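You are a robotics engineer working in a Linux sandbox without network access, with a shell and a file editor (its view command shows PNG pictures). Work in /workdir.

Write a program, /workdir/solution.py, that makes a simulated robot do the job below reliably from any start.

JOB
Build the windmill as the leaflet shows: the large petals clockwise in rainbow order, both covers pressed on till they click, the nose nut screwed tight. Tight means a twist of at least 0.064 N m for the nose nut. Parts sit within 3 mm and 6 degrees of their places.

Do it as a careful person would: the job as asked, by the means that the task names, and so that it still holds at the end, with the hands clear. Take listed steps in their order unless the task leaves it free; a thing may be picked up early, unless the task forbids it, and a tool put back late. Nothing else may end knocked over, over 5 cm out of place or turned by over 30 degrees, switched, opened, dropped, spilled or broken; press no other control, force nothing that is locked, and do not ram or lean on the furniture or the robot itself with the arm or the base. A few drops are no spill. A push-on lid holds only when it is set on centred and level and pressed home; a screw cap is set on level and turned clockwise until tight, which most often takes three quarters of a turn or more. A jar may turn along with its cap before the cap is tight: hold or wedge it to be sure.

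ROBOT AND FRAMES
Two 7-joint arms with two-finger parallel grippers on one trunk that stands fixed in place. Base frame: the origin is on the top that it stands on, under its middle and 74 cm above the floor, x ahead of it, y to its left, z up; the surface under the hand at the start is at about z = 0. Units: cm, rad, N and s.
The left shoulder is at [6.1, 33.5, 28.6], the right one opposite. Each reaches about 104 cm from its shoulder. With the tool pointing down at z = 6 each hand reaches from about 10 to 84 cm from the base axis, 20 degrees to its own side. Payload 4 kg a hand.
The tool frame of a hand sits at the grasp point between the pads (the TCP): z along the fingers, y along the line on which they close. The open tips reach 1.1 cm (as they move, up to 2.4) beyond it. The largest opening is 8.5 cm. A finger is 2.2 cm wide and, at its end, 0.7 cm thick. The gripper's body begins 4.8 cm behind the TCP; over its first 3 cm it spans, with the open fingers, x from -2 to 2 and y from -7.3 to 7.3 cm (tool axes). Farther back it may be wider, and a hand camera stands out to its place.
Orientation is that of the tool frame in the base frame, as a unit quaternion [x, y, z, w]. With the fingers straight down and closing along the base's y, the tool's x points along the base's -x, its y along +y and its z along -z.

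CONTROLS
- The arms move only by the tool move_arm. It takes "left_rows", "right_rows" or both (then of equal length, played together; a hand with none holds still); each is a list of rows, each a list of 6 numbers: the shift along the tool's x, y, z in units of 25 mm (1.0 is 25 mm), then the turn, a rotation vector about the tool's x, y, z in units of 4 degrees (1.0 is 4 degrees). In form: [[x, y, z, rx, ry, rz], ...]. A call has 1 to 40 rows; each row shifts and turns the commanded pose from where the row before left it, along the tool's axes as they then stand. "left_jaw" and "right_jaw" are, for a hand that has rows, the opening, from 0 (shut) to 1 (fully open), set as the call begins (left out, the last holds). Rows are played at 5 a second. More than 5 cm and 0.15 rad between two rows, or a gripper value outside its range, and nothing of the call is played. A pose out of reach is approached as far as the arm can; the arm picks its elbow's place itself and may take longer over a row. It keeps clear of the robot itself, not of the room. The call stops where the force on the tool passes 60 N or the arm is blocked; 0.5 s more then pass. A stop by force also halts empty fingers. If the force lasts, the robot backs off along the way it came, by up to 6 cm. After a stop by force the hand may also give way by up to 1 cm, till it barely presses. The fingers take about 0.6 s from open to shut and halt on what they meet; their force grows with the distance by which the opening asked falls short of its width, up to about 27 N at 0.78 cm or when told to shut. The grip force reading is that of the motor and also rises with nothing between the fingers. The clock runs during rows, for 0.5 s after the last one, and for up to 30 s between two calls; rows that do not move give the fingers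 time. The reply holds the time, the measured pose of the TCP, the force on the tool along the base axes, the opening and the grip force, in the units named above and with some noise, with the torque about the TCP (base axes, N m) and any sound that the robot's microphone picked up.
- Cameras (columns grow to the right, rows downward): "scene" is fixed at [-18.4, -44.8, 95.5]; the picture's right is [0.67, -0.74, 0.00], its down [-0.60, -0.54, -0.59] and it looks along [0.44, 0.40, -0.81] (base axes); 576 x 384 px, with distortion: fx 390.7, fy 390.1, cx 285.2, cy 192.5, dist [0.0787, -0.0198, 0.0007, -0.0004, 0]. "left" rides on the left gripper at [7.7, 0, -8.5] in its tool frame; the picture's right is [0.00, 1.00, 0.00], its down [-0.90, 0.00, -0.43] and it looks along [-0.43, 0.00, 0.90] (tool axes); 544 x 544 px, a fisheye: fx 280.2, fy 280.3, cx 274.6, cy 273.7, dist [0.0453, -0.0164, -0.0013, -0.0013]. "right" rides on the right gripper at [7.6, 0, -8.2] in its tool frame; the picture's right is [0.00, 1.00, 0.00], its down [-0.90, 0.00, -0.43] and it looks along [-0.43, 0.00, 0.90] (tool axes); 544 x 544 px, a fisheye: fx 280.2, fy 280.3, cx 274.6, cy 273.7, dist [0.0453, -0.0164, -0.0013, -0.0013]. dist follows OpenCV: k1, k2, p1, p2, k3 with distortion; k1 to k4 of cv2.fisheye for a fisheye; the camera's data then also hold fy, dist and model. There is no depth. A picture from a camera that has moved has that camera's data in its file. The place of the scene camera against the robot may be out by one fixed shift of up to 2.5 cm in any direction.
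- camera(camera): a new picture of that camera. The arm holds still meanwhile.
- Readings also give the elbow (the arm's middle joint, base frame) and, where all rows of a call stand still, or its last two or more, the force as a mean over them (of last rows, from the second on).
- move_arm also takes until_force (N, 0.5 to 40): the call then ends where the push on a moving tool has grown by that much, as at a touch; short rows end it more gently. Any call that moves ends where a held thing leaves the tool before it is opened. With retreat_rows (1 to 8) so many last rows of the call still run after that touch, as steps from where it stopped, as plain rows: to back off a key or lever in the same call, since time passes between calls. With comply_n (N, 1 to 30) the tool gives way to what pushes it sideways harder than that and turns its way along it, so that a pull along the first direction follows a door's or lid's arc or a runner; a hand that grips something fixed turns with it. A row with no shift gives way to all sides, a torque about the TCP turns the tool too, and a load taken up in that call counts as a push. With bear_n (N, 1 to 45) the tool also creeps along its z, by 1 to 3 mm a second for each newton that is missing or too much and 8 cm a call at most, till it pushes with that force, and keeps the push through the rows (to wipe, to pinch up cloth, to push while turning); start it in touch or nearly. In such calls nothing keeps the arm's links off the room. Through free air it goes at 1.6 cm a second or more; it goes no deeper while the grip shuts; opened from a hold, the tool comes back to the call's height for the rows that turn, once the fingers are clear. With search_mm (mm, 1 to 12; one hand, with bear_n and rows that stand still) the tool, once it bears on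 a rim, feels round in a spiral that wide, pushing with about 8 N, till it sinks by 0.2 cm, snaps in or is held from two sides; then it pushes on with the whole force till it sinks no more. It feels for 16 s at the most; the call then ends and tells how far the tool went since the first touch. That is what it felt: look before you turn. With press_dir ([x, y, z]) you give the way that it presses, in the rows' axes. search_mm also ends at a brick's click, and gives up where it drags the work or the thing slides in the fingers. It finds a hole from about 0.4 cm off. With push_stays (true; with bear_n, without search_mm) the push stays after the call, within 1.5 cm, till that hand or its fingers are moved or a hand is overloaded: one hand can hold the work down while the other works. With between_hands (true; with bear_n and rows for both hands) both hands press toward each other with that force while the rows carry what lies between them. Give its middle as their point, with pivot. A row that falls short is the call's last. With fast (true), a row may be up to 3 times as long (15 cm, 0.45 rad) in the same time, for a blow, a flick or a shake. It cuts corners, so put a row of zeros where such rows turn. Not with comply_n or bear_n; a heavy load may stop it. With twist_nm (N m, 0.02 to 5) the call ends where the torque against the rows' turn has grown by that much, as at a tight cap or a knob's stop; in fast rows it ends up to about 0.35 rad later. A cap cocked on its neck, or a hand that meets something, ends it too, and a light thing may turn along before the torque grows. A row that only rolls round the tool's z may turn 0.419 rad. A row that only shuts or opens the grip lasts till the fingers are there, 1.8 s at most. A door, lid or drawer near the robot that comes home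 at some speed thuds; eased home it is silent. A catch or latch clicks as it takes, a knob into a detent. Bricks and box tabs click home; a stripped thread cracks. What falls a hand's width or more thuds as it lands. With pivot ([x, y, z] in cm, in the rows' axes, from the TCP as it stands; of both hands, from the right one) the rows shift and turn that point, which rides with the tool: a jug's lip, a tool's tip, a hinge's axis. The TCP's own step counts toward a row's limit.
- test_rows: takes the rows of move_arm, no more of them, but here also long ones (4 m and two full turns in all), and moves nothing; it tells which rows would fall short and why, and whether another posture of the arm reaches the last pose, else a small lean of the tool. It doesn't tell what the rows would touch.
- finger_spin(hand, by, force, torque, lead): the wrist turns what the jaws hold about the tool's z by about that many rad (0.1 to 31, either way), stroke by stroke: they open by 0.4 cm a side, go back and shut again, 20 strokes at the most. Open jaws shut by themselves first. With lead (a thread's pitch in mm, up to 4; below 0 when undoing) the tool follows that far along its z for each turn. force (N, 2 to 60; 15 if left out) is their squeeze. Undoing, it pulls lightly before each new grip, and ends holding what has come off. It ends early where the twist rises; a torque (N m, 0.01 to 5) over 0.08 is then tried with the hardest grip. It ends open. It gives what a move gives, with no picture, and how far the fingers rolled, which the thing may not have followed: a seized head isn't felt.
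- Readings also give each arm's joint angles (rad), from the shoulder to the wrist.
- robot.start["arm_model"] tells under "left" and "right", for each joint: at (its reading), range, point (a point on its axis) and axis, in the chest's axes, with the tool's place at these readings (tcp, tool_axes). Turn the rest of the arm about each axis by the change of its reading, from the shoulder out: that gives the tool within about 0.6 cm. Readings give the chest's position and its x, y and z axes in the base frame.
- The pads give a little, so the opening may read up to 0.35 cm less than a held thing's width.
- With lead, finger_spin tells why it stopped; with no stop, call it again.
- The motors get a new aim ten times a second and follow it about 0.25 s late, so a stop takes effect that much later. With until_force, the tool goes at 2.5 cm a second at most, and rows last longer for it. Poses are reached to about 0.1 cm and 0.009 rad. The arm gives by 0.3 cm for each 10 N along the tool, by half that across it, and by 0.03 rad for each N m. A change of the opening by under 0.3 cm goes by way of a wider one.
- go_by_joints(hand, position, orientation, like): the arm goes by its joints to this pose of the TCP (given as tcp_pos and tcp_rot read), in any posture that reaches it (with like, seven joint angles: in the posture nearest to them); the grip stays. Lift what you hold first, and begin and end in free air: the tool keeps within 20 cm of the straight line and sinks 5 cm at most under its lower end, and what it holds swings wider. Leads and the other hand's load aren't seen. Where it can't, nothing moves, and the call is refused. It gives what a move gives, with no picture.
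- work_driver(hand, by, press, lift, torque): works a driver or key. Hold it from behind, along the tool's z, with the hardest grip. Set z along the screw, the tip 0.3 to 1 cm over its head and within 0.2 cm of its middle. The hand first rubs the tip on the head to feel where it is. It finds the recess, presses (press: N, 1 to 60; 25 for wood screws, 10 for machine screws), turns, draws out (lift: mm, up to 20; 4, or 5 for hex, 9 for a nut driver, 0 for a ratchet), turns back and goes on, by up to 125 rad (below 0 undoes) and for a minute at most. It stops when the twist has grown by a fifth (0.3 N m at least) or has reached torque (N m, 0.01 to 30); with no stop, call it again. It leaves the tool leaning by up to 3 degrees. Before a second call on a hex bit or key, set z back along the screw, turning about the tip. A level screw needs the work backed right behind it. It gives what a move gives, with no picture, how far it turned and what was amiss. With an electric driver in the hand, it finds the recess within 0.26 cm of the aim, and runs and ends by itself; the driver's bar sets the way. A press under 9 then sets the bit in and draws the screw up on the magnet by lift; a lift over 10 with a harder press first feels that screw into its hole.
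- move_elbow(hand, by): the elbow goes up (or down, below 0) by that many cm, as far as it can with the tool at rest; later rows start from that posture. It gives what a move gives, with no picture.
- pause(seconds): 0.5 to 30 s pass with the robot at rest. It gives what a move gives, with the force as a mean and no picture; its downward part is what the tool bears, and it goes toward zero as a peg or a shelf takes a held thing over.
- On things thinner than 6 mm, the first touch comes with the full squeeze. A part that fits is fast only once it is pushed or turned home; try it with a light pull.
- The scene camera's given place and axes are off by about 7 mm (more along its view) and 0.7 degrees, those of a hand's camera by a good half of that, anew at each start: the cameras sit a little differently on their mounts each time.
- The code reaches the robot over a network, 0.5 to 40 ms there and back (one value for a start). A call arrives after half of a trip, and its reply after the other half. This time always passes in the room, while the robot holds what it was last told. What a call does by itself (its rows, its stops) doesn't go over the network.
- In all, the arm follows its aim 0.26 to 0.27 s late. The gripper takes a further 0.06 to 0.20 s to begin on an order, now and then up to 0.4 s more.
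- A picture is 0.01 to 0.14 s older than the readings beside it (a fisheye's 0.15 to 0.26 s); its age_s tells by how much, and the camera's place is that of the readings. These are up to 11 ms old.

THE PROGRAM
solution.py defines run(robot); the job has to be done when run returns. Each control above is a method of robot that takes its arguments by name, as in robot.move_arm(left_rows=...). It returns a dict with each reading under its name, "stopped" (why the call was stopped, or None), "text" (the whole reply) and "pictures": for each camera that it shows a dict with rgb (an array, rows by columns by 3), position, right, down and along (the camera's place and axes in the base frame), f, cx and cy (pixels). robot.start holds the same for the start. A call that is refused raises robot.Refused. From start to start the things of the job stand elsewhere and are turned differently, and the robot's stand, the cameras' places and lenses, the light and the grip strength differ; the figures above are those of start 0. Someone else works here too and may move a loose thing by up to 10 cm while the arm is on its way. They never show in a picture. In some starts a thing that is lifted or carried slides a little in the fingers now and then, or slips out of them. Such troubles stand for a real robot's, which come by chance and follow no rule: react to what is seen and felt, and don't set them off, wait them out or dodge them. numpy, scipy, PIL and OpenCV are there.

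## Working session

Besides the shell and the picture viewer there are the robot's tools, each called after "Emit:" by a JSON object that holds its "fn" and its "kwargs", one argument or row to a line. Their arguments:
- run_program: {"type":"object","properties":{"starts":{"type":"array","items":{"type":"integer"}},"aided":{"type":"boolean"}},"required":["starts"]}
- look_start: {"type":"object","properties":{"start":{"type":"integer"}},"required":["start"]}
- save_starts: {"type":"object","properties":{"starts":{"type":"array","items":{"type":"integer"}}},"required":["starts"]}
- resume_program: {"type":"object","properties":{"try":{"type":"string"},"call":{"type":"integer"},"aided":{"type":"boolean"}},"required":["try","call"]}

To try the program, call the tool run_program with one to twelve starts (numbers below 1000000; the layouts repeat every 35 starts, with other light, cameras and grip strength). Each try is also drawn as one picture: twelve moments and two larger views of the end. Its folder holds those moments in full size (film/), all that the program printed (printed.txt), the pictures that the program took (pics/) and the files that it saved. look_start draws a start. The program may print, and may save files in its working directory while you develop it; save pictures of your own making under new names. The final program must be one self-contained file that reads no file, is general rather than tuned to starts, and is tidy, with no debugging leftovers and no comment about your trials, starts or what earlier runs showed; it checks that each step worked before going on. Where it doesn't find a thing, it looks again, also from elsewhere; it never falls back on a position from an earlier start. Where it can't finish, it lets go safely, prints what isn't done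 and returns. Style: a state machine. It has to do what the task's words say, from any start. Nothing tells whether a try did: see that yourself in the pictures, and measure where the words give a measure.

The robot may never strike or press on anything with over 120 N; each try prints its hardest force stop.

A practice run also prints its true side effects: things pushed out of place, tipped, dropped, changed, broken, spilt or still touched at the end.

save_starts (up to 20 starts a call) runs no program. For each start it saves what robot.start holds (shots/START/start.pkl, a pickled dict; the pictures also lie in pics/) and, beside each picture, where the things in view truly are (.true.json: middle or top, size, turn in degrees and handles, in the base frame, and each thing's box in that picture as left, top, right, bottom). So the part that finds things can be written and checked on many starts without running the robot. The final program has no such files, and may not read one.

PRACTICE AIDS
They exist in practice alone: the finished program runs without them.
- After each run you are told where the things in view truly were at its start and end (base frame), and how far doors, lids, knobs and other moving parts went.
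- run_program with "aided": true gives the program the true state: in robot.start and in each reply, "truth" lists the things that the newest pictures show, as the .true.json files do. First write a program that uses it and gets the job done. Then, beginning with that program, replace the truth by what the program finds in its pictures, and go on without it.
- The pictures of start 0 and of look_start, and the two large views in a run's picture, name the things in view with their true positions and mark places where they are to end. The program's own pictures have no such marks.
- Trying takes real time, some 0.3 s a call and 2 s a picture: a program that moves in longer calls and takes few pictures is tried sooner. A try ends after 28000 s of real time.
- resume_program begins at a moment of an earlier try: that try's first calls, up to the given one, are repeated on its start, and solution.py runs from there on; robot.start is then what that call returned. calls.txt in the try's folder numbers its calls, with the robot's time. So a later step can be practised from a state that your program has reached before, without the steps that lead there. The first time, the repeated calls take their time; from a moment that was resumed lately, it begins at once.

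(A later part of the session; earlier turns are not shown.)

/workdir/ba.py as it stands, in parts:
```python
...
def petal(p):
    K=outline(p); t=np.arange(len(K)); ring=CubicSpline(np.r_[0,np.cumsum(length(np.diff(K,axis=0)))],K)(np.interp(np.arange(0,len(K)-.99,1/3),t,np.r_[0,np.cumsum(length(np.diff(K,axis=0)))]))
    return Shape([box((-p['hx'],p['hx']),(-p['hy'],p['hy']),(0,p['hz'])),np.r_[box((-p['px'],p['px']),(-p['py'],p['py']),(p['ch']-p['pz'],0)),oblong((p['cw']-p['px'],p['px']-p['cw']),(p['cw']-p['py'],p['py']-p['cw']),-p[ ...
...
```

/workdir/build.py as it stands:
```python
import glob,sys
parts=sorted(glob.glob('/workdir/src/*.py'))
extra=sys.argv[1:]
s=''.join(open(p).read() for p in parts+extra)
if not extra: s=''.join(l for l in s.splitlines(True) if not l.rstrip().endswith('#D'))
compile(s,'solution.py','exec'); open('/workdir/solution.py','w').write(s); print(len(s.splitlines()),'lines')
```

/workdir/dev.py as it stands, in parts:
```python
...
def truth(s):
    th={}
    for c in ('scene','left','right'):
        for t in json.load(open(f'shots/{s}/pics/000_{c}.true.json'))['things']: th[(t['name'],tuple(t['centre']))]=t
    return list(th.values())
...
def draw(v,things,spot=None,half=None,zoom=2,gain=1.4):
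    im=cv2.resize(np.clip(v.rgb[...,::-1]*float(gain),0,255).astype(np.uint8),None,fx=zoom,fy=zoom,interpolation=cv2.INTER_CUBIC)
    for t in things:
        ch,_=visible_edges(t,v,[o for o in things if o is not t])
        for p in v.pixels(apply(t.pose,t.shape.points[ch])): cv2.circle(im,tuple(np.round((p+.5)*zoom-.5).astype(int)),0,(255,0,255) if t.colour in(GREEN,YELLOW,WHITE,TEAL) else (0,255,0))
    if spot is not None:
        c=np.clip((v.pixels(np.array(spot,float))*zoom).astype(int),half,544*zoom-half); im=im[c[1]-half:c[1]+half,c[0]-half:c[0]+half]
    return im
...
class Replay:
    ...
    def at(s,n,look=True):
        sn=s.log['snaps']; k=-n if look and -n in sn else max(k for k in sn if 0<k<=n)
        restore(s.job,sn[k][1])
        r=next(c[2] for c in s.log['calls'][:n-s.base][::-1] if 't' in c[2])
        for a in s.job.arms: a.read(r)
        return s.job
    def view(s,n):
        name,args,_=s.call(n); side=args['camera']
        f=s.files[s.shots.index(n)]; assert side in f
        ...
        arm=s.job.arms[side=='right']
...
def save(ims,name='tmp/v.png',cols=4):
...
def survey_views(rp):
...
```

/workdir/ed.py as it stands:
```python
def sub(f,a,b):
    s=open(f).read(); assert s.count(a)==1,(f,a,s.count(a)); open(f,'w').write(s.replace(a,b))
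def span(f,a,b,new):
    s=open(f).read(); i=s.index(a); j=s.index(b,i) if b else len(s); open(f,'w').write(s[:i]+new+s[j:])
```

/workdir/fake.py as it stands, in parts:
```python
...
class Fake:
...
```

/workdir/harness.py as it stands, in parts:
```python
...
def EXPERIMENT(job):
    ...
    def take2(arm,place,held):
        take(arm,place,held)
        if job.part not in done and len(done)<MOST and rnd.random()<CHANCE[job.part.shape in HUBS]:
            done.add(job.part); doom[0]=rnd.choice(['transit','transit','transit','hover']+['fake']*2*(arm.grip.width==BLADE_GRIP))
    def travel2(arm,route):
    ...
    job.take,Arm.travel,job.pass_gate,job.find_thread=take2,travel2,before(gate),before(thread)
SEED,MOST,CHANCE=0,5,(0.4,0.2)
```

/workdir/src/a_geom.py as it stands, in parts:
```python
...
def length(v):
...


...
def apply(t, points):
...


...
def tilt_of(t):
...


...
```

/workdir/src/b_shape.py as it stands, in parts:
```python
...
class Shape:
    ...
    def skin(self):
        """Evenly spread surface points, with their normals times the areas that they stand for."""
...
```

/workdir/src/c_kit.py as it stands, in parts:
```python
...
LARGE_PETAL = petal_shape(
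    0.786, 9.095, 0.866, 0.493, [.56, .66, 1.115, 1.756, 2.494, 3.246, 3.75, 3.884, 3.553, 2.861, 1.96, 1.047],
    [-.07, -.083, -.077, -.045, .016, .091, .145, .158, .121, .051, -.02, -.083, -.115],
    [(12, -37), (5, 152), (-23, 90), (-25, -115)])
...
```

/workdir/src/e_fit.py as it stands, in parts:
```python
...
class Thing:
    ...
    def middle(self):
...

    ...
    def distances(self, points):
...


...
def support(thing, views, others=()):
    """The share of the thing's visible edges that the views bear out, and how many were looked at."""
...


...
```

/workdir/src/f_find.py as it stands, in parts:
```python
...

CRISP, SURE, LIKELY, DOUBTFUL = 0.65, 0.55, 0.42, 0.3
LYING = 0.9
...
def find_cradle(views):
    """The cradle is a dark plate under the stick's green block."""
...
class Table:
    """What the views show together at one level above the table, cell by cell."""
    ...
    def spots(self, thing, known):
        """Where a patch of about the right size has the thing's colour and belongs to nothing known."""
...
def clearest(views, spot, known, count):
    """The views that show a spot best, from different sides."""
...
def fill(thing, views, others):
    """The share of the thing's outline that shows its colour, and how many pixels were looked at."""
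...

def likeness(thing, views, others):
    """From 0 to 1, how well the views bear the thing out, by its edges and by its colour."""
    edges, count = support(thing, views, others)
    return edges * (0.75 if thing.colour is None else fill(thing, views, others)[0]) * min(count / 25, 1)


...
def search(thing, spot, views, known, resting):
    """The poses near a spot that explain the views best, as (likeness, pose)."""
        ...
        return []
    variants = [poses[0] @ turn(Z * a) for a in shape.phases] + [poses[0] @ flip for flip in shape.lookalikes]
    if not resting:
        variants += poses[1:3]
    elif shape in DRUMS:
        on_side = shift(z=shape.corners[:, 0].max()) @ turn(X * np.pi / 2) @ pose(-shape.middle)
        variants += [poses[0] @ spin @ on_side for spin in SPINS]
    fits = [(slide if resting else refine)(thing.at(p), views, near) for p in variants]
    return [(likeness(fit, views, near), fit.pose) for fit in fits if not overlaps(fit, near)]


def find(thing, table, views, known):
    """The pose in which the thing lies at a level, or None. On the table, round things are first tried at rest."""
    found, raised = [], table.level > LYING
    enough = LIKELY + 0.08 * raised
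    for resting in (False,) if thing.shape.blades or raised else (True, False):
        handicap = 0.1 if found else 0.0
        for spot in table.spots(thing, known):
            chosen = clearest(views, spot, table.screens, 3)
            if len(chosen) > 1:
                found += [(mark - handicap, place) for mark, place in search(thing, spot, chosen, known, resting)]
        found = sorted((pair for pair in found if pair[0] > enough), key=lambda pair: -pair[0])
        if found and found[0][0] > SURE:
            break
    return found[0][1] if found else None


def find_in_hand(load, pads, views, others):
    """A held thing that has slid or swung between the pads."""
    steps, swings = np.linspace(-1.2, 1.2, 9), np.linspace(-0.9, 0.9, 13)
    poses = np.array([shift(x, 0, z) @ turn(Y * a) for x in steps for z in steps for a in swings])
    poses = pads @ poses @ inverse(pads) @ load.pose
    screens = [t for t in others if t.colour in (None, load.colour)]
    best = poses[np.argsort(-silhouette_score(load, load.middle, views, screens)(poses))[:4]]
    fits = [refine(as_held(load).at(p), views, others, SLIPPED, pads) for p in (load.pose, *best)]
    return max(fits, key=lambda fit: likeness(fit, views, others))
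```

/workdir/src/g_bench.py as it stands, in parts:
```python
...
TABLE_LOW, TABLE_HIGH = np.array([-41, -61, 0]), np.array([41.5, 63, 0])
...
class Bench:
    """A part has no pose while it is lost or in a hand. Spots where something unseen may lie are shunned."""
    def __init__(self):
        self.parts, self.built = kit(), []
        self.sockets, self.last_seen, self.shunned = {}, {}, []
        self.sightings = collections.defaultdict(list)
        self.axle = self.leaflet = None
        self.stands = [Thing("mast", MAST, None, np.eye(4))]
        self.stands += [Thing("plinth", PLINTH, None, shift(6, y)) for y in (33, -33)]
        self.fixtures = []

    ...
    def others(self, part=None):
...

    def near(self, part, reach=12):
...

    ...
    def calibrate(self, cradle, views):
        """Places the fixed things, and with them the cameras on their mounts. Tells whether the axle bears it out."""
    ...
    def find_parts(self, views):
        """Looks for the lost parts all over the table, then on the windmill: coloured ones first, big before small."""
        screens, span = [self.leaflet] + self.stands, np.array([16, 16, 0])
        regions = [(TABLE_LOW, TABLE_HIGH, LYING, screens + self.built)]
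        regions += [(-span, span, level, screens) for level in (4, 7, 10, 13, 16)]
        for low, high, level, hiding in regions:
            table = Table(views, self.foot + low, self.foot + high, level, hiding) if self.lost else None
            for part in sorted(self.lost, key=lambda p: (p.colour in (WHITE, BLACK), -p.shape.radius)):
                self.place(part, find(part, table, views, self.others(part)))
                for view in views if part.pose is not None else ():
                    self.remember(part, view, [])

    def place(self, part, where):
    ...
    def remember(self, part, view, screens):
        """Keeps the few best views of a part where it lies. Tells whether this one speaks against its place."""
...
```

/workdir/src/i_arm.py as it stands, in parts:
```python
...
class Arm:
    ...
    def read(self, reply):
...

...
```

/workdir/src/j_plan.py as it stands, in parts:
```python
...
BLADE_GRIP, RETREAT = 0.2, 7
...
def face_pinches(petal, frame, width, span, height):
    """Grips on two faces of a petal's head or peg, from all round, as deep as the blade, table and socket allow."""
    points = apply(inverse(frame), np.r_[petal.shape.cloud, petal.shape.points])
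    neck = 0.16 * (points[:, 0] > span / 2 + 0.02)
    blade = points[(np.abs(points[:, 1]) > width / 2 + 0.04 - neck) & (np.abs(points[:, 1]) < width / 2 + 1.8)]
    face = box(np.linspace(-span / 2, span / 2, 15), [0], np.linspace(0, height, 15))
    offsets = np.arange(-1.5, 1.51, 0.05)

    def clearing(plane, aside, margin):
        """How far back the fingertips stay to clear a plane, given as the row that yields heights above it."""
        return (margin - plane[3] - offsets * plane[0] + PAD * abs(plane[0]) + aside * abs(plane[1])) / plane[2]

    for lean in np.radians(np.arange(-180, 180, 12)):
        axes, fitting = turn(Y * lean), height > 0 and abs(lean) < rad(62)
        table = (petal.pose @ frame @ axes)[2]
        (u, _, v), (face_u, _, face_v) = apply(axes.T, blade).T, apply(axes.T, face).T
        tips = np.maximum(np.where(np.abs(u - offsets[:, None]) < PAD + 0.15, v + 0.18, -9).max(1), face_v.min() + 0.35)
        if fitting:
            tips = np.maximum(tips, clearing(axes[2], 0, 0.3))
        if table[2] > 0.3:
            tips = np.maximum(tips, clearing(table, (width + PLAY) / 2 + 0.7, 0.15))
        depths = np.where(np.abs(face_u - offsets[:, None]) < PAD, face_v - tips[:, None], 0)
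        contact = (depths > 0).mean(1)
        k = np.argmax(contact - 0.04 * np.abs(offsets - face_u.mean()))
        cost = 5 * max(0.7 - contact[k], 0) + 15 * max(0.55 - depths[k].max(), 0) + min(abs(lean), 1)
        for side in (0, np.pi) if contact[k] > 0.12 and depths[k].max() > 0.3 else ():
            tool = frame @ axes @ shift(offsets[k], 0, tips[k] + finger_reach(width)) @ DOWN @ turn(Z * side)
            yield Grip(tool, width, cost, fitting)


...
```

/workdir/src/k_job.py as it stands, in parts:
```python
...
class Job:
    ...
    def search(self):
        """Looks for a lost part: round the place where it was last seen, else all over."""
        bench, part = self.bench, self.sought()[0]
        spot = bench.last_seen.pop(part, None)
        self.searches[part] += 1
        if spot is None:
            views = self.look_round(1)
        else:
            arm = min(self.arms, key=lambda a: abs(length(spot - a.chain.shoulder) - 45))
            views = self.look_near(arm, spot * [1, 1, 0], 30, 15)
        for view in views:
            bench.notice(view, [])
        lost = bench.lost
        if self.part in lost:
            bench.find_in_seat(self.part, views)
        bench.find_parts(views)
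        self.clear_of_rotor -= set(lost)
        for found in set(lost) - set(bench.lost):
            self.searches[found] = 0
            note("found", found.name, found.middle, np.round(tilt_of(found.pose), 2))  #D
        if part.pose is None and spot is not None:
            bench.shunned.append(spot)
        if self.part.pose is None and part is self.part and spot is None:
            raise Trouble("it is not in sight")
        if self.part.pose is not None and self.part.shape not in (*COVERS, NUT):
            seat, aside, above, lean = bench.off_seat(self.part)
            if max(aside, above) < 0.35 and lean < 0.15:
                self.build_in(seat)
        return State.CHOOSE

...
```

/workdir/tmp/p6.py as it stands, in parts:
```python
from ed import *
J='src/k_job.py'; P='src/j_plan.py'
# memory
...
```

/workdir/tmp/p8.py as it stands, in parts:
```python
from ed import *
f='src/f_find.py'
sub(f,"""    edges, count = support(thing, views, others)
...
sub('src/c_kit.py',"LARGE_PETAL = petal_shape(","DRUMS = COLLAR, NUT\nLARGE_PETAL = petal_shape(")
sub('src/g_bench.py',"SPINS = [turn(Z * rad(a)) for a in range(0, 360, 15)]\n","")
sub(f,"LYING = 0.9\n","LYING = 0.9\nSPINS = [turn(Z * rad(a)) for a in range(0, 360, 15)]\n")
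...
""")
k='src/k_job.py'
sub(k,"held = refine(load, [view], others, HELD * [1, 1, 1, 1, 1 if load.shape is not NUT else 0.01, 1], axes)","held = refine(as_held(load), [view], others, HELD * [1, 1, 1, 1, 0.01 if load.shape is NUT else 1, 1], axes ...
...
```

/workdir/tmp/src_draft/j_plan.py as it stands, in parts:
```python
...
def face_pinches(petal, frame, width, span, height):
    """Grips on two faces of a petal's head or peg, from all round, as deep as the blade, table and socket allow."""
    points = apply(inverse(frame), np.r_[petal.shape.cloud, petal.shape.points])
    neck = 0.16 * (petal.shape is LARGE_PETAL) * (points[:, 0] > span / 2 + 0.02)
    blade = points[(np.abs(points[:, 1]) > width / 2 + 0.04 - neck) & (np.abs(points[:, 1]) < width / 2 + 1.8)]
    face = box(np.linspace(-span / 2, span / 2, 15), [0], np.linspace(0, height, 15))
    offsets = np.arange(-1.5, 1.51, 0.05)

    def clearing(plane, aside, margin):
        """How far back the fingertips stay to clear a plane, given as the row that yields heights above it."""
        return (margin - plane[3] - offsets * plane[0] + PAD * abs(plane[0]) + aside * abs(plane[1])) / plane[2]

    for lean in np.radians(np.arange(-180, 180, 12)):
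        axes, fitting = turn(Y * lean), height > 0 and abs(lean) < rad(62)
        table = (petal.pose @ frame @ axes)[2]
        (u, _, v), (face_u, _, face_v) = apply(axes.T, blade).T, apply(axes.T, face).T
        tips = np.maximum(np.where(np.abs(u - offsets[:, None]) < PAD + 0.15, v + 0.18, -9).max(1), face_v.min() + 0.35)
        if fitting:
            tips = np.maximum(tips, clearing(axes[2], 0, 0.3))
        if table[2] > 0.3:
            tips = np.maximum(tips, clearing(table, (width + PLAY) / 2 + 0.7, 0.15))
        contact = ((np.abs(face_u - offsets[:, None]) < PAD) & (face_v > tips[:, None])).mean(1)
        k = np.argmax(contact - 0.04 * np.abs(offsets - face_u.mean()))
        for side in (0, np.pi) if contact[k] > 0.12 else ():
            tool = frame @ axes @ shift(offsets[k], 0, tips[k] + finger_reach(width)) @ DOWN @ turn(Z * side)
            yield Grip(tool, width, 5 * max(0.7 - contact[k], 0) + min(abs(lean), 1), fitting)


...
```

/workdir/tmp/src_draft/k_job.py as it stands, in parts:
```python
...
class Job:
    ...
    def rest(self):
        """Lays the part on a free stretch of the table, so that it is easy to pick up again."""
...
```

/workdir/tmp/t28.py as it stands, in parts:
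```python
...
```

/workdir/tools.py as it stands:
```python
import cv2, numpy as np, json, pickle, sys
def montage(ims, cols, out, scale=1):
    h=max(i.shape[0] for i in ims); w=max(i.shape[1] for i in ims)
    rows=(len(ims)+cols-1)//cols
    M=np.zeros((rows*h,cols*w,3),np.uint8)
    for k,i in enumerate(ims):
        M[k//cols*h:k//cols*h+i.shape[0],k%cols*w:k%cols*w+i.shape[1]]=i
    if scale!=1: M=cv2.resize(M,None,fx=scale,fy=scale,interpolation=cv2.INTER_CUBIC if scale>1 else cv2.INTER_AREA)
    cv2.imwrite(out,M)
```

```bash
cd /workdir && PYTHONPATH=. python3 - <<'E'
from ed import *
sub('src/j_plan.py',"neck = 0.16 * (points[:, 0] > span / 2 + 0.02)","neck = 0.16 * (petal.shape is LARGE_PETAL) * (points[:, 0] > span / 2 + 0.02)")
E
cat > tmp/t32.py <<'E'
exec(open('dev.py').read())
rp=Replay('026_start21'); ns=[k for k in rp.shots if k<=105][-3:]; job=rp.at(ns[-1]); vs=[rp.view(n) for n in ns]; b=job.bench; lost=b.lost
print([p.name for p in lost],b.foot,b.last_seen)
b.find_parts(vs); c=b.parts[0]; print(c.middle,tilt_of(c.pose),likeness(c,vs,b.near(c)),support(c,vs,b.near(c)),fill(c,vs,b.near(c)))
for t in b.near(c,3): print(t.name,t.middle,(t.distances(apply(c.pose,c.shape.skin[0]))<0.1).mean(),t.distances(c.cloud).min())
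ims=[draw(v,[c]+b.near(c,3),c.middle,200,5,1.6) for v in vs]+[draw(v,[],c.middle,200,5,1.6) for v in vs]
save(ims,cols=3)
E
python3 tmp/t32.py
```

```text
['collar'] [34.015 -3.014 -0.   ] {}
[ 32.577 -24.775   0.9  ] 1.5707963267098768 0.6708707617107555 (np.float64(0.6708707617107555), 28) (np.float64(1.0), np.int64(135))
rack [ 33.506 -21.98    1.225] 0.0 0.4760602561142475
blue petal [ 31.656 -25.429   1.58 ] 0.047058823529411764 0.006020691273037615
```

View /workdir/tmp/v.png

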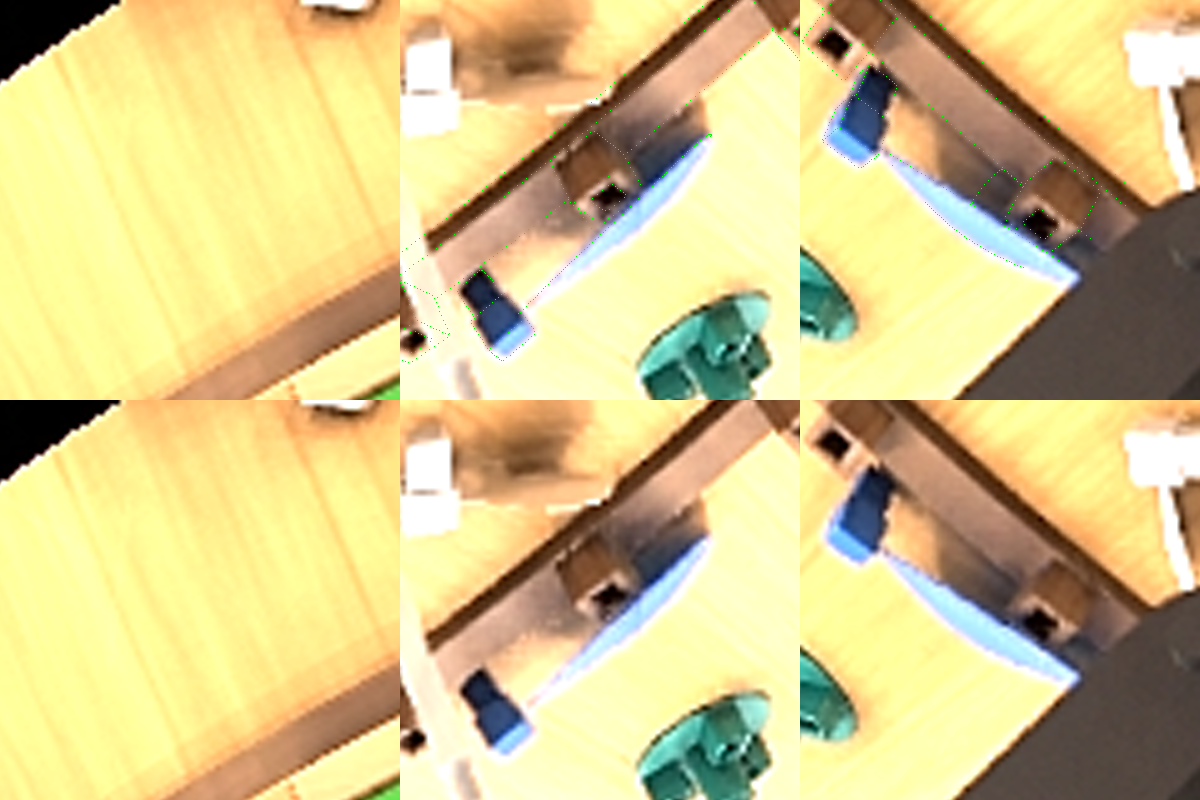

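```bash
cd /workdir && PYTHONPATH=. python3 - <<'E'
from ed import *
sub('src/f_find.py','''def likeness(thing, views, others):
    """From 0 to 1, how well the views bear the thing out, by its edges and by its colour."""''','''def likeness(thing, views, others, plenty=25):
    """From 0 to 1, how well the views bear the thing out, by its colour and by plenty of points on its edges."""''')
sub('src/f_find.py','min(count / 25, 1)','min(count / plenty, 1)')
sub('src/f_find.py','return [(likeness(fit, views, near), fit.pose) for fit','return [(likeness(fit, views, near, 75), fit.pose) for fit')
E
python3 tmp/t28.py; cat > tmp/t33.py <<'E'
exec(open('dev.py').read())
rp=Replay('026_start22'); first,vs=survey_views(rp); b=Bench(); cr=find_cradle(first); views=first+vs
print(b.calibrate(cr,views)); b.find_parts(views)
for p in b.parts: print(p.name,None if p.pose is None else p.middle.round(1))
for t in truth(22):
    if 'small petal' in t['name']: print(t['centre'],t['tilt'])
p=b.parts[12]; table=Table(views,b.foot+TABLE_LOW,b.foot+TABLE_HIGH,LYING,[b.leaflet]+b.stands)
sp=table.spots(p,b.others(p)); print(np.round(sp,1))
ims=[]
for t in truth(22):
    if 'small petal' in t['name'] and min(length(q.middle-t['centre']) for q in b.parts[10:13] if q.pose is not None)>2:
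        c=np.array(t['centre']); ch=clearest(views,c,table.screens,3); print(len(ch),[round(length(v.eye-c)) for v in ch])
        ims+=[draw(v,b.others(),c,200,5,1.2) for v in ch]; print([(round(m,2),apply(q,p.shape.middle).round(1)) for m,q in search(p,np.r_[c[:2],LYING],ch,b.others(p),False)])
if ims: save(ims,cols=3)
E
python3 tmp/t33.py; head -20 runs/026_start22/notes.txt | cut -c1-150
```

```text
026_start21 [60, 63, 66] collar (array([31.11 , 12.328,  0.9  ]), 1.57, np.float64(0.7)) 10.2
026_start21 [99, 102, 105] collar (array([30.942, 12.384,  0.9  ]), 1.57, np.float64(0.63)) 7.4
026_start21 [129, 132, 135] collar (array([30.957, 12.392,  0.9  ]), 1.57, np.float64(0.65)) 9.9
026_start22 [145, 148, 151] collar (array([ 29.376, -28.779,   0.9  ]), 1.57, np.float64(0.58)) 18.3
026_start22 [145, 148, 151] small petal 3 None 18.3
026_start22 [169, 172, 175] collar (array([ 29.352, -28.804,   0.9  ]), 1.57, np.float64(0.5)) 11.7
026_start22 [169, 172, 175] small petal 3 None 11.7
026_start22 [199, 202, 205] collar (array([ 29.286, -28.709,   0.9  ]), 1.57, np.float64(0.54)) 10.3
026_start22 [199, 202, 205] small petal 3 None 10.3
026_start22 [226, 229, 232] collar (array([ 29.305, -28.725,   0.9  ]), 1.57, np.float64(0.53)) 8.2
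026_start22 [226, 229, 232] small petal 3 None 8.2
026_start24 [57, 60, 63] collar (array([19.419, 10.595,  0.7  ]), 0.0, np.float64(0.58)) 2.3
026_start20 [61, 64, 67] collar (array([35.21 , 42.075,  0.7  ]), 0.0, np.float64(0.66)) 3.1
026_start24 [1006, 1009, 1012] nose nut (array([69.   , -2.471,  1.3  ]), 1.57, np.float64(0.59)) 2.2
026_start23 0.0 [0.   0.   2.77 3.14 0.   0.  ] [1.23, 1.23, 1.23, 1.23, 1.23, None, 0.0]
026_start20 0.0 [0.   0.   2.77 3.14 0.   0.  ] [1.24, 1.24, 1.24, 1.24, 1.24, None, 0.0]
026_start20 0.0 [0.   0.   2.77 3.14 0.   0.  ] [1.22, 1.22, 1.22, 1.22, 1.22, None, 1.22]
021_start18 0.0 [0.   0.   2.77 0.   3.14 0.  ] [1.29, 1.29, 1.29, 1.29, 1.29, None, 1.29]
    axle [ 33.987 -18.029  -0.   ] (np.float64(0.8022164227854971), 2208)
True
collar [11.4 -1.2  0.7]
large hub [23.5 25.6  2. ]
red petal [ 17.1 -10.7   1.1]
orange petal [ 24.5 -41.3   1.3]
yellow petal [ 41.9 -41.6   2.9]
green petal [45.4 -1.6  1.3]
blue petal [ 36.3 -27.2   1.2]
purple petal [25.1  5.6  2.8]
large cover [43.8 21.4  0.7]
small hub [ 30.6 -69.5   2. ]
small petal 1 [ 30.4 -52.    1.4]
small petal 2 [ 55.6 -23.7   1.4]
small petal 3 None
small cover [ 49.5 -52.7   0.7]
nose nut [ 50.7 -12.9   0.9]
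[55.6, -23.7, 1.4] 81
[30.4, -52.0, 1.4] 81
[65.0, -25.9, 1.4] 81
[[ 66.3 -27.9   0.9]]
3 [46, 46, 54]
[(np.float64(0.38), array([ 64.6, -26.2,   1.5])), (np.float64(0.19), array([ 65.5, -25.5,   1.5])), (np.float64(0.42), array([ 65. , -25.9,   1.3])), (np.float64(0.28), array([ 64.6, -26.8,   1.8]))]
[0 0] SURVEY
[34 69] axle [ 33.987 -18.029 -0. ] (np.float64(0.8022164227854971), 2208)
[34 69] SEARCH
[73 171] SEARCH
[111 256] PLAN collar  left cost 3.6 w 1.8 dir [ 0.41 -0. 0.91] [11. -1. 1.]
[121 294] confirm 0.75 116 0.78 [ 0.05 0.04 0. -0. -0. 0.03]
[124 298] shut 1.71 of 1.8
[128 302] hold [0.58 0.14 0.11] False 0.67 1.71
[128 302] INSERT
[132 309] hold [0.83 0.02 0.07] False 0.84 1.71
[135 312] hold [0.84 0.01 0.01] False 0.85 1.71
[136 313] FORCED hover collar [ 33.9 -18.2 17.3]
[137 315] ! move_arm ['heard: thud']
[138 316] TROUBLE it has slipped out of the fingers
[138 316] RECOVER
[140 319] SEARCH
[151 344] in seat? [0.1 0.15 0.12 0.11 0.15 0.11 0.1 0.15]
[151 344] found collar [ 29.323 -28.832 0.685] 0.18
[151 344] PLAN collar  right cost 5.3 w 1.8 dir [ 0.79 -0. 0.62] [ 29. -29. 1.]
[159 377] confirm 0.47 153 0.50 [-0.15 -0.18 -0.31 -0.17 0.14 0.06]
```

View /workdir/tmp/v.png

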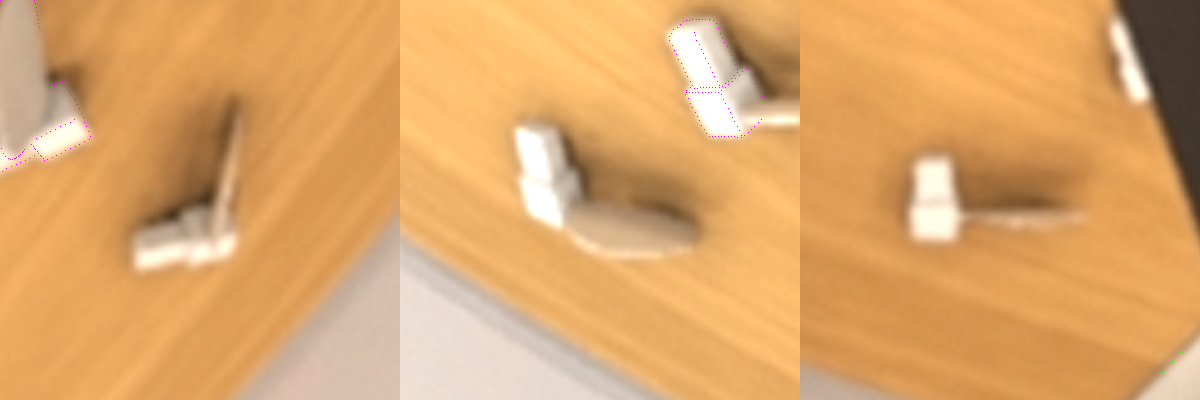

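```bash
cd /workdir && PYTHONPATH=. python3 - <<'E'
from ed import *
span('src/f_find.py','def find(thing, table, views, known):','def find_in_hand','''def find(thing, table, views, known):
    """How the thing most likely lies at a level, as (likeness, pose). On the table, round things are tried at rest."""
    best, raised = (0.0, None), table.level > LYING
    for resting in (False,) if thing.shape.blades or raised else (True, False):
        handicap = 0.08 * raised + 0.1 * (best[0] > LIKELY)
        for spot in table.spots(thing, known) if best[0] < SURE else ():
            chosen = clearest(views, spot, table.screens, 3)
            for mark, place in search(thing, spot, chosen, known, resting) if len(chosen) > 1 else ():
                best = max(best, (mark - handicap, place), key=lambda pair: pair[0])
    return best


''')
sub('src/g_bench.py','''                self.place(part, find(part, table, views, self.others(part)))
                for view in views if part.pose is not None else ():
                    self.remember(part, view, [])
''','''                mark, place = find(part, table, views, self.others(part))
                if mark > LIKELY:
                    self.place(part, place)
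                    for view in views:
                        self.remember(part, view, [])
                elif mark > GLIMPSED and level == LYING:
                    self.glimpsed[part] = part.at(place).middle

    def clue(self, part):
        """Where to look for a lost part: where it was last seen, else where it was glimpsed, else None."""
        glimpse = self.glimpsed.pop(part, None)
        if glimpse is not None and any(length((glimpse - spot)[:2]) < 4 for spot in self.shunned):
            glimpse = None
        return self.last_seen.pop(part, glimpse)
''')
sub('src/g_bench.py','self.sockets, self.last_seen, self.shunned = {}, {}, []','self.sockets, self.last_seen, self.glimpsed, self.shunned = {}, {}, {}, []')
sub('src/f_find.py','CRISP, SURE, LIKELY, DOUBTFUL = 0.65, 0.55, 0.42, 0.3','CRISP, SURE, LIKELY, DOUBTFUL, GLIMPSED = 0.65, 0.55, 0.42, 0.3, 0.2')
sub('src/k_job.py','''round the place where it was last seen, else all over."""''','''round the place where it may be, else all over."""''')
sub('src/k_job.py','spot = bench.last_seen.pop(part, None)','spot = bench.clue(part)')
E
grep -n "def find_in_hand" -B14 src/f_find.py | head -30; cat >> tmp/t33.py <<'E'
print(b.glimpsed, b.clue(p))
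E
python3 tmp/t33.py | tail -4; cat tmp/harness_base.py | head -60
```

```text
215-
216-
217-def find(thing, table, views, known):
218-    """How the thing most likely lies at a level, as (likeness, pose). On the table, round things are tried at rest."""
219-    best, raised = (0.0, None), table.level > LYING
220-    for resting in (False,) if thing.shape.blades or raised else (True, False):
221-        handicap = 0.08 * raised + 0.1 * (best[0] > LIKELY)
222-        for spot in table.spots(thing, known) if best[0] < SURE else ():
223-            chosen = clearest(views, spot, table.screens, 3)
224-            for mark, place in search(thing, spot, chosen, known, resting) if len(chosen) > 1 else ():
225-                best = max(best, (mark - handicap, place), key=lambda pair: pair[0])
226-    return best
227-
228-
229:def find_in_hand(load, pads, views, others):
[[ 66.3 -27.9   0.9]]
3 [46, 46, 54]
[(np.float64(0.38), array([ 64.6, -26.2,   1.5])), (np.float64(0.19), array([ 65.5, -25.5,   1.5])), (np.float64(0.42), array([ 65. , -25.9,   1.3])), (np.float64(0.28), array([ 64.6, -26.8,   1.8]))]
{} [ 65.008 -25.902   1.308]


# ---- development harness ----
import resource,pickle,time,os,re,traceback
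RESUMES=[('016_start2',177)]
_log=open('notes.txt','w'); _calls=[]
def note(*a): print('[%d %.0f]'%(len(_calls)+_base,next((c[2]['t'] for c in _calls[::-1] if 't' in c[2]),0)),*[re.sub(r'\s+',' ',re.sub(r'stopped in row (\d+).*as far along as the tool got',r'STOP\1',str(x))) for x in a],file=_log,flush=True)
def extra(r): return [l for l in r['text'].split('\n') if not re.match(r'(t:|left_|right_|chest|head pan|truth|left joints allow|right joints allow)',l)]
_base=0
np.set_printoptions(precision=3,suppress=True,linewidth=190)
SHAPES={k:v for k,v in globals().items() if isinstance(v,Shape)}
def snapshot(job):
    b=job.bench; ix=b.parts.index; nm={id(v):k for k,v in SHAPES.items()}
    return dict(fx=[(t.name,nm[id(t.shape)],t.colour,t.pose) for t in b.fixtures],parts=[p.pose for p in b.parts],built=[ix(p) for p in b.built],
      sockets={ix(p):k for p,k in b.sockets.items()},last={ix(p):k for p,k in b.last_seen.items()},clear=[ix(p) for p in job.clear_of_rotor],top=job.room.rotor_top,due=job.inspection_due,clicked=[ix(p) for p in job.clicked],
      part=ix(job.part) if job.part else None,arm=job.arms.index(job.arm) if job.arm else None,clearing=job.clearing,
      arms=[(a.camera.mount,a.load.pose if a.load else None,dict(vars(a.grip)) if a.grip else None) for a in job.arms])
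def restore(job,d):
    b=job.bench
    b.fixtures=[Thing(n,SHAPES[s],c,p) for n,s,c,p in d['fx']]; b.axle,b.leaflet=b.fixtures[1:3]
    for p,q in zip(b.parts,d['parts']): b.place(p,q)
    b.built=[b.parts[i] for i in d['built']]; b.sockets={b.parts[i]:k for i,k in d['sockets'].items()}; b.last_seen={b.parts[i]:k for i,k in d['last'].items()}
    job.clear_of_rotor={b.parts[i] for i in d['clear']}; job.room.rotor_top=d['top']; job.inspection_due=d.get('due',False); job.clicked={b.parts[i] for i in d.get('clicked',[])}; job.room.axle=b.foot; job.room.leaflet=b.leaflet.pose
    job.part=None if d['part'] is None else b.parts[d['part']]; job.arm=None if d['arm'] is None else job.arms[d['arm']]; job.clearing=d['clearing']
    for a,(m,l,g) in zip(job.arms,d['arms']):
        a.camera.mount=m; a.load=None if l is None else job.part.at(l); a.grip=g and Grip(**g)
def run(robot):
    global _base
    snaps={}
    class R:
        Refused=robot.Refused; start=robot.start
        def __getattr__(s,k):
            def f(**a):
                o=getattr(robot,k)(**a)
                _calls.append((k,a,{n:v for n,v in o.items() if n!='pictures'}))
                if k=='camera' and 'truth' in o: note('truth',[(t['name'][-9:],t['centre'][2],t['yaw'],t.get('tilt')) for t in o['truth'] if t['centre'][2]>7.5 and ('hub' in t['name'] or 'nut' in t['name'])])
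                if k!='finger_spin' and [l for l in extra(o) if k!='camera' and not(a.get('until_force') and l.startswith('stopped') and 'changed by as much' in l)]: note('!',k,extra(o))
                return o
            return f
    state=State.SURVEY
    RESUME=None
    if robot.start['t']>1:
        import glob
        for run_,n in RESUMES:
            o=pickle.load(open(f'/workdir/runs/{run_}/log.pkl','rb')); c=[c[2] for c in o['calls'][:n-o['base']] if 't' in c[2]][-1]
            if len(RESUMES)==1 or all(length(np.subtract(c[k],robot.start[k]))<.6 for k in('left_tcp_pos','right_tcp_pos')): RESUME=run_,n
        old=pickle.load(open(f'/workdir/runs/{RESUME[0]}/log.pkl','rb')); R.start=old['start']; _base=RESUME[1]
        job=Job(R()); name,d=old['snaps'][RESUME[1]]; restore(job,d); state=State[name]
        for a in job.arms: a.read(robot.start)
    else: job=Job(R())
    def watch(name):
        inner=getattr(job,name.lower())
        def outer():
            if name in('CHOOSE','DECIDE') and job.bench.fixtures: snaps.setdefault(len(_calls)+_base,(name,snapshot(job)))
            if name not in('CHOOSE','PICK','DECIDE','LET_GO'): note(name)
            if STOP(job,name): note('stop'); return None
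            try: return inner()
            except Trouble as t: note('TROUBLE',t); raise
            except Exception: note(traceback.format_exc()); raise
        setattr(job,name.lower(),outer)
```

```bash
cd /workdir && python3 - <<'E'
s=open('tmp/drops.py').read()
s=s.replace("""        if job.part not in done and""","""        if arm.grip.width==BLADE_GRIP and 'fake' not in done: done.add('fake'); doom[0]='fake'
        elif job.part not in done and""").replace("+['fake']*2*(arm.grip.width==BLADE_GRIP)","").replace("SEED,MOST,CHANCE=0,5,(0.4,0.2)","SEED,MOST,CHANCE=1,6,(0.45,0.2)")
open('tmp/drops.py','w').write(s)
E
cat tmp/harness_base.py tmp/drops.py > harness.py && python3 build.py harness.py && tail -25 tmp/harness_base.py | cut -c1-200
```

```text
2756 lines
        def outer():
            if name in('CHOOSE','DECIDE') and job.bench.fixtures: snaps.setdefault(len(_calls)+_base,(name,snapshot(job)))
            if name not in('CHOOSE','PICK','DECIDE','LET_GO'): note(name)
            if STOP(job,name): note('stop'); return None
            try: return inner()
            except Trouble as t: note('TROUBLE',t); raise
            except Exception: note(traceback.format_exc()); raise
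        setattr(job,name.lower(),outer)
    for st in State: watch(st.name)
    def see(inner):
        def outer(arm):
            v=inner(arm)
            if job.bench.fixtures: snaps[-len(_calls)-_base]=('LOOK',snapshot(job))
            return v
        return outer
    Arm.look=see(Arm.look)
    EXPERIMENT(job)
    t0=time.time()
    try: job.run(state)
    except Exception: note(traceback.format_exc()); print(traceback.format_exc()[-600:])
    finally:
        note('real %.0f cpu %.0f MB %d'%(time.time()-t0,time.process_time(),resource.getrusage(0).ru_maxrss/1000))
        pickle.dump(dict(start=R.start,calls=_calls,base=_base,snaps=snaps),open('log.pkl','wb'))
def STOP(job,name): return job.attempts[job.part]>=7 and name!='FINISH'
def EXPERIMENT(job): pass
```

Emit:
{"fn": "run_program", "kwargs": {
  "starts": [21,22,23,19,1],
  "aided": true
}}

```text
start 21: the program ran to its end; ended at 1908 s after 951 calls; force stops 0; side effects: none; picture: runs/027_start21/film.png
truly, at the start (base frame, cm): axle collar middle [35.2, 6.4, 0.7], turned -29.0 degrees; large hub middle [31.0, 37.7, 2.0], turned -161.0 degrees; large petal middle [37.9, 22.9, 1.2], turned -119.0 degrees; large petal middle [11.6, -19.1, 1.2], turned -160.0 degrees; large petal middle [51.5, -24.6, 2.2], turned 177.0 degrees; large petal middle [44.1, 6.2, 1.2], turned -92.0 degrees; large petal middle [31.6, -25.5, 1.6], turned -7.0 degrees; large petal middle [18.2, 24.2, 1.2], turned 10.0 degrees; small hub middle [29.5, -42.1, 2.0], turned -67.0 degrees; small petal middle [55.8, -34.3, 1.4], turned 159.0 degrees; small petal middle [34.4, -14.5, 1.4], turned -37.0 degrees; small petal middle [16.4, -9.0, 1.4], turned -124.0 degrees; large hub cover middle [43.7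, 39.5, 0.8], turned -94.0 degrees; small hub cover middle [46.6, -41.5, 0.8], turned -85.0 degrees; nose nut middle [9.6, 1.2, 0.9], turned -38.0 degrees; windmill stick middle [47.1, -3.0, 8.0], turned -90.0 degrees
truly, at the end (base frame, cm): large hub middle [34.0, -3.0, 6.0], turned -108.0 degrees; large petal middle [39.2, -8.8, 6.4], turned -48.0 degrees; large petal middle [31.5, -10.4, 6.4], turned -108.0 degrees; large petal middle [26.4, -4.5, 6.4], turned -168.0 degrees; large petal middle [28.9, 2.9, 6.4], turned 132.0 degrees; large petal middle [36.5, 4.4, 6.4], turned 72.0 degrees; large petal middle [41.7, -1.4, 6.4], turned 12.0 degrees; small hub middle [34.0, -3.0, 11.1], turned -30.0 degrees; small petal middle [38.2, -5.3, 11.1], turned -30.0 degrees; small petal middle [34.0, 1.8, 11.1], turned 90.0 degrees; small petal middle [29.9, -5.4, 11.1], turned -150.0 degrees; large hub cover middle [34.0, -3.0, 8.3], turned -113.0 degrees; small hub cover middle [34.0, -3.0, 13.4], turned -24.0 degrees; nose nut middle [34.0, -3.0, 15.2], turned -95.0 degrees
green petal: it has slipped out of the fingers
small petal 2: it has slipped out of the fingers
small petal 2: it has slipped out of the fingers
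orange petal: the fingers did not close on it as they should
blue petal: it has slipped out of the fingers
small hub: it has slipped out of the fingers
small hub: something is no longer where it was
The windmill is built.

start 22: the program ran to its end; ended at 2499 s after 1153 calls; force stops 0; side effects: none; picture: runs/027_start22/film.png
truly, at the start (base frame, cm): axle collar middle [11.5, -1.1, 0.7], turned 8.0 degrees; large hub middle [23.6, 25.6, 2.0], turned -105.0 degrees; large petal middle [17.1, -10.7, 1.2], turned -120.0 degrees; large petal middle [24.5, -41.3, 1.5], turned 1.0 degrees; large petal middle [41.9, -41.6, 2.9], turned -90.0 degrees; large petal middle [45.4, -1.6, 1.4], turned 59.0 degrees; large petal middle [36.3, -27.2, 1.2], turned 123.0 degrees; large petal middle [25.1, 5.6, 2.9], turned 90.0 degrees; small hub middle [30.6, -69.5, 2.0], turned 71.0 degrees; small petal middle [55.6, -23.7, 1.4], turned 149.0 degrees; small petal middle [30.4, -52.0, 1.4], turned 148.0 degrees; small petal middle [65.0, -25.9, 1.4], turned 129.0 degrees; large hub cover middle [43.9, 21.4, 0.8], turned 171.0 degrees; small hub cover middle [49.5, -52.7, 0.8], turned 109.0 degrees; nose nut middle [50.7, -12.9, 0.9], turned -99.0 degrees; windmill stick middle [47.1, -18.0, 8.0], turned -90.0 degrees
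truly, at the end (base frame, cm): large hub middle [34.0, -18.0, 6.0], turned 172.0 degrees; large petal middle [29.1, -24.1, 6.4], turned -128.0 degrees; large petal middle [26.3, -16.8, 6.4], turned 172.0 degrees; large petal middle [31.2, -10.7, 6.4], turned 112.0 degrees; large petal middle [38.9, -11.9, 6.4], turned 52.0 degrees; large petal middle [41.7, -19.2, 6.4], turned -8.0 degrees; large petal middle [36.8, -25.3, 6.4], turned -68.0 degrees; small hub middle [34.0, -18.0, 11.1], turned 163.0 degrees; small petal middle [37.5, -14.7, 11.1], turned 43.0 degrees; small petal middle [35.2, -22.7, 11.1], turned -77.0 degrees; small petal middle [29.4, -16.7, 11.1], turned 163.0 degrees; large hub cover middle [34.0, -18.0, 8.3], turned -7.0 degrees; small hub cover middle [34.0, -18.0, 13.4], turned 39.0 degrees; nose nut middle [34.0, -18.0, 15.2], turned -110.0 degrees
collar: it has slipped out of the fingers
large hub: something is no longer where it was
large hub: it has slipped out of the fingers
blue petal: something is no longer where it was
small petal 3: the fingers did not close on it as they should
blue petal: it has slipped out of the fingers
large cover: it has slipped out of the fingers
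small petal 1: it has slipped out of the fingers
small cover: it has slipped out of the fingers
The windmill is built.

start 23: the program ran to its end; ended at 2758 s after 1356 calls; force stops 0; side effects: none; picture: runs/027_start23/film.png
truly, at the start (base frame, cm): axle collar middle [43.6, 48.4, 0.7], turned 52.0 degrees; large hub middle [16.6, 58.8, 2.0], turned 165.0 degrees; large petal middle [34.1, 45.7, 1.2], turned 75.0 degrees; large petal middle [47.7, -20.5, 1.2], turned -99.0 degrees; large petal middle [21.1, -11.0, 1.2], turned 129.0 degrees; large petal middle [32.2, 27.4, 1.2], turned 13.0 degrees; large petal middle [59.2, -8.8, 1.2], turned 73.0 degrees; large petal middle [19.0, 43.0, 1.2], turned -153.0 degrees; small hub middle [28.4, 7.9, 2.0], turned 2.0 degrees; small petal middle [63.2, 7.4, 1.4], turned 26.0 degrees; small petal middle [15.8, 16.2, 1.4], turned -157.0 degrees; small petal middle [33.5, -16.6, 1.4], turned -85.0 degrees; large hub cover middle [42.1, 59.9, 0.8], turned -134.0 degrees; small hub cover middle [16.8, -22.4, 0.8], turned 178.0 degrees; nose nut middle [7.3, 11.0, 0.9], turned 101.0 degrees; windmill stick middle [47.1, 17.0, 8.0], turned -90.0 degrees
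truly, at the end (base frame, cm): large hub middle [34.0, 16.9, 6.0], turned 161.0 degrees; large petal middle [40.0, 22.0, 6.4], turned 41.0 degrees; large petal middle [41.4, 14.3, 6.4], turned -19.0 degrees; large petal middle [35.4, 9.2, 6.4], turned -79.0 degrees; large petal middle [28.1, 11.9, 6.4], turned -139.0 degrees; large petal middle [26.7, 19.6, 6.4], turned 161.0 degrees; large petal middle [32.6, 24.6, 6.4], turned 101.0 degrees; small hub middle [34.0, 16.9, 11.1], turned 43.0 degrees; small petal middle [35.2, 12.3, 11.1], turned -77.0 degrees; small petal middle [29.4, 18.3, 11.1], turned 163.0 degrees; small petal middle [37.5, 20.3, 11.1], turned 43.0 degrees; large hub cover middle [34.0, 16.9, 8.3], turned -178.0 degrees; small hub cover middle [34.0, 16.9, 13.4], turned 134.0 degrees; nose nut middle [34.0, 17.0, 15.2], turned 57.0 degrees
collar: something is no longer where it was
collar: it has slipped out of the fingers
large hub: it has slipped out of the fingers
green petal: it has slipped out of the fingers
blue petal: it has slipped out of the fingers
blue petal: it is not in its seat
blue petal: it is not in its seat
purple petal: it has slipped out of the fingers
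small petal 1: it has slipped out of the fingers
The windmill is built.

start 19: the program ran to its end; ended at 1067 s after 461 calls; force stops 0; side effects: none; picture: runs/027_start19/film.png
truly, at the start (base frame, cm): axle collar middle [33.5, -2.2, 0.7], turned 97.0 degrees; large hub middle [29.2, 30.9, 2.0], turned -155.0 degrees; large petal middle [23.9, -13.6, 1.2], turned 174.0 degrees; large petal middle [26.7, -41.2, 1.2], turned -113.0 degrees; large petal middle [39.1, -38.7, 1.2], turned -64.0 degrees; large petal middle [25.2, 19.5, 1.2], turned -179.0 degrees; large petal middle [6.7, -18.7, 1.2], turned -104.0 degrees; large petal middle [15.0, 6.5, 1.2], turned 108.0 degrees; small hub middle [12.9, -45.1, 2.0], turned -167.0 degrees; small petal middle [42.0, -7.0, 1.4], turned -149.0 degrees; small petal middle [37.7, -24.6, 1.4], turned 36.0 degrees; small petal middle [55.0, -41.2, 1.4], turned -75.0 degrees; large hub cover middle [41.9, 15.7, 0.8], turned 57.0 degrees; small hub cover middle [47.3, -56.7, 0.8], turned -22.0 degrees; nose nut middle [22.9, -27.3, 0.9], turned 70.0 degrees; windmill stick middle [47.1, -13.0, 8.0], turned -90.0 degrees
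truly, at the end (base frame, cm): large hub middle [34.0, -13.0, 6.0], turned -150.0 degrees; large petal middle [40.7, -17.0, 6.2], turned -30.0 degrees; large petal middle [33.8, -20.8, 6.2], turned -90.0 degrees; large petal middle [36.1, -23.9, 0.7], turned -46.0 degrees; large petal middle [25.2, 19.5, 1.2], turned -179.0 degrees; large petal middle [6.7, -18.7, 1.2], turned -104.0 degrees; large petal middle [15.0, 6.5, 1.2], turned 108.0 degrees; small hub middle [12.9, -45.1, 2.0], turned -167.0 degrees; small petal middle [35.0, -52.1, 1.4], turned -119.0 degrees; small petal middle [60.8, -26.2, 1.4], turned 123.0 degrees; small petal middle [55.0, -41.2, 1.4], turned -75.0 degrees; large hub cover middle [41.9, 15.7, 0.8], turned 57.0 degrees; small hub cover middle [47.3, -56.7, 0.8], turned -22.0 degrees; nose nut middle [22.9, -27.3, 0.9], turned 70.0 degrees; windmill stick middle [47.1, -13.0, 8.0], turned -90.0 degrees
small petal 2: it has slipped out of the fingers
yellow petal: it has slipped out of the fingers

start 1: the program ran to its end; ended at 550 s after 198 calls; force stops 0; side effects: none; picture: runs/027_start1/film.png
truly, at the start (base frame, cm): axle collar middle [29.2, 5.3, 0.7], turned 5.0 degrees; large hub middle [24.6, 36.9, 2.0], turned -83.0 degrees; large petal middle [44.8, 2.8, 1.2], turned 9.0 degrees; large petal middle [25.7, -40.7, 1.2], turned 161.0 degrees; large petal middle [9.9, -12.2, 1.2], turned 110.0 degrees; large petal middle [45.6, 28.9, 1.2], turned -171.0 degrees; large petal middle [29.8, -18.9, 1.2], turned 18.0 degrees; large petal middle [12.5, 12.7, 1.2], turned -80.0 degrees; small hub middle [32.4, -55.6, 2.0], turned -167.0 degrees; small petal middle [60.6, -27.4, 1.4], turned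 51.0 degrees; small petal middle [49.1, -19.1, 2.0], turned -87.0 degrees; small petal middle [25.5, -5.5, 1.4], turned -74.0 degrees; large hub cover middle [38.6, 46.0, 0.8], turned -54.0 degrees; small hub cover middle [57.3, -43.1, 0.8], turned 119.0 degrees; nose nut middle [47.0, -33.9, 0.9], turned -33.0 degrees; leaflet middle [63.9, 20.8, 13.3], turned -89.0 degrees
truly, at the end (base frame, cm): axle collar middle [27.0, 13.3, 0.8], turned -93.0 degrees; large hub middle [24.6, 36.9, 2.0], turned -83.0 degrees; large petal middle [44.8, 2.8, 1.2], turned 9.0 degrees; large petal middle [25.7, -40.7, 1.2], turned 161.0 degrees; large petal middle [9.9, -12.2, 1.2], turned 110.0 degrees; large petal middle [45.6, 28.9, 1.2], turned -171.0 degrees; large petal middle [29.8, -18.9, 1.2], turned 18.0 degrees; large petal middle [12.5, 12.7, 1.2], turned -80.0 degrees; small hub middle [32.4, -55.6, 2.0], turned -167.0 degrees; small petal middle [60.6, -27.4, 1.4], turned 51.0 degrees; small petal middle [49.1, -19.1, 2.0], turned -87.0 degrees; small petal middle [25.5, -5.5, 1.4], turned -74.0 degrees; large hub cover middle [38.6, 46.0, 0.8], turned -54.0 degrees; small hub cover middle [57.3, -43.1, 0.8], turned 119.0 degrees; nose nut middle [47.0, -33.9, 0.9], turned -33.0 degrees; windmill stick middle [47.1, -8.0, 8.0], turned -90.0 degrees
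collar: it has slipped out of the fingers
collar: there is no way to pick it up
collar: there is no way to pick it up
collar: there is no way to pick it up
collar: there is no way to pick it up
collar: there is no way to pick it up
collar: there is no way to pick it up
```

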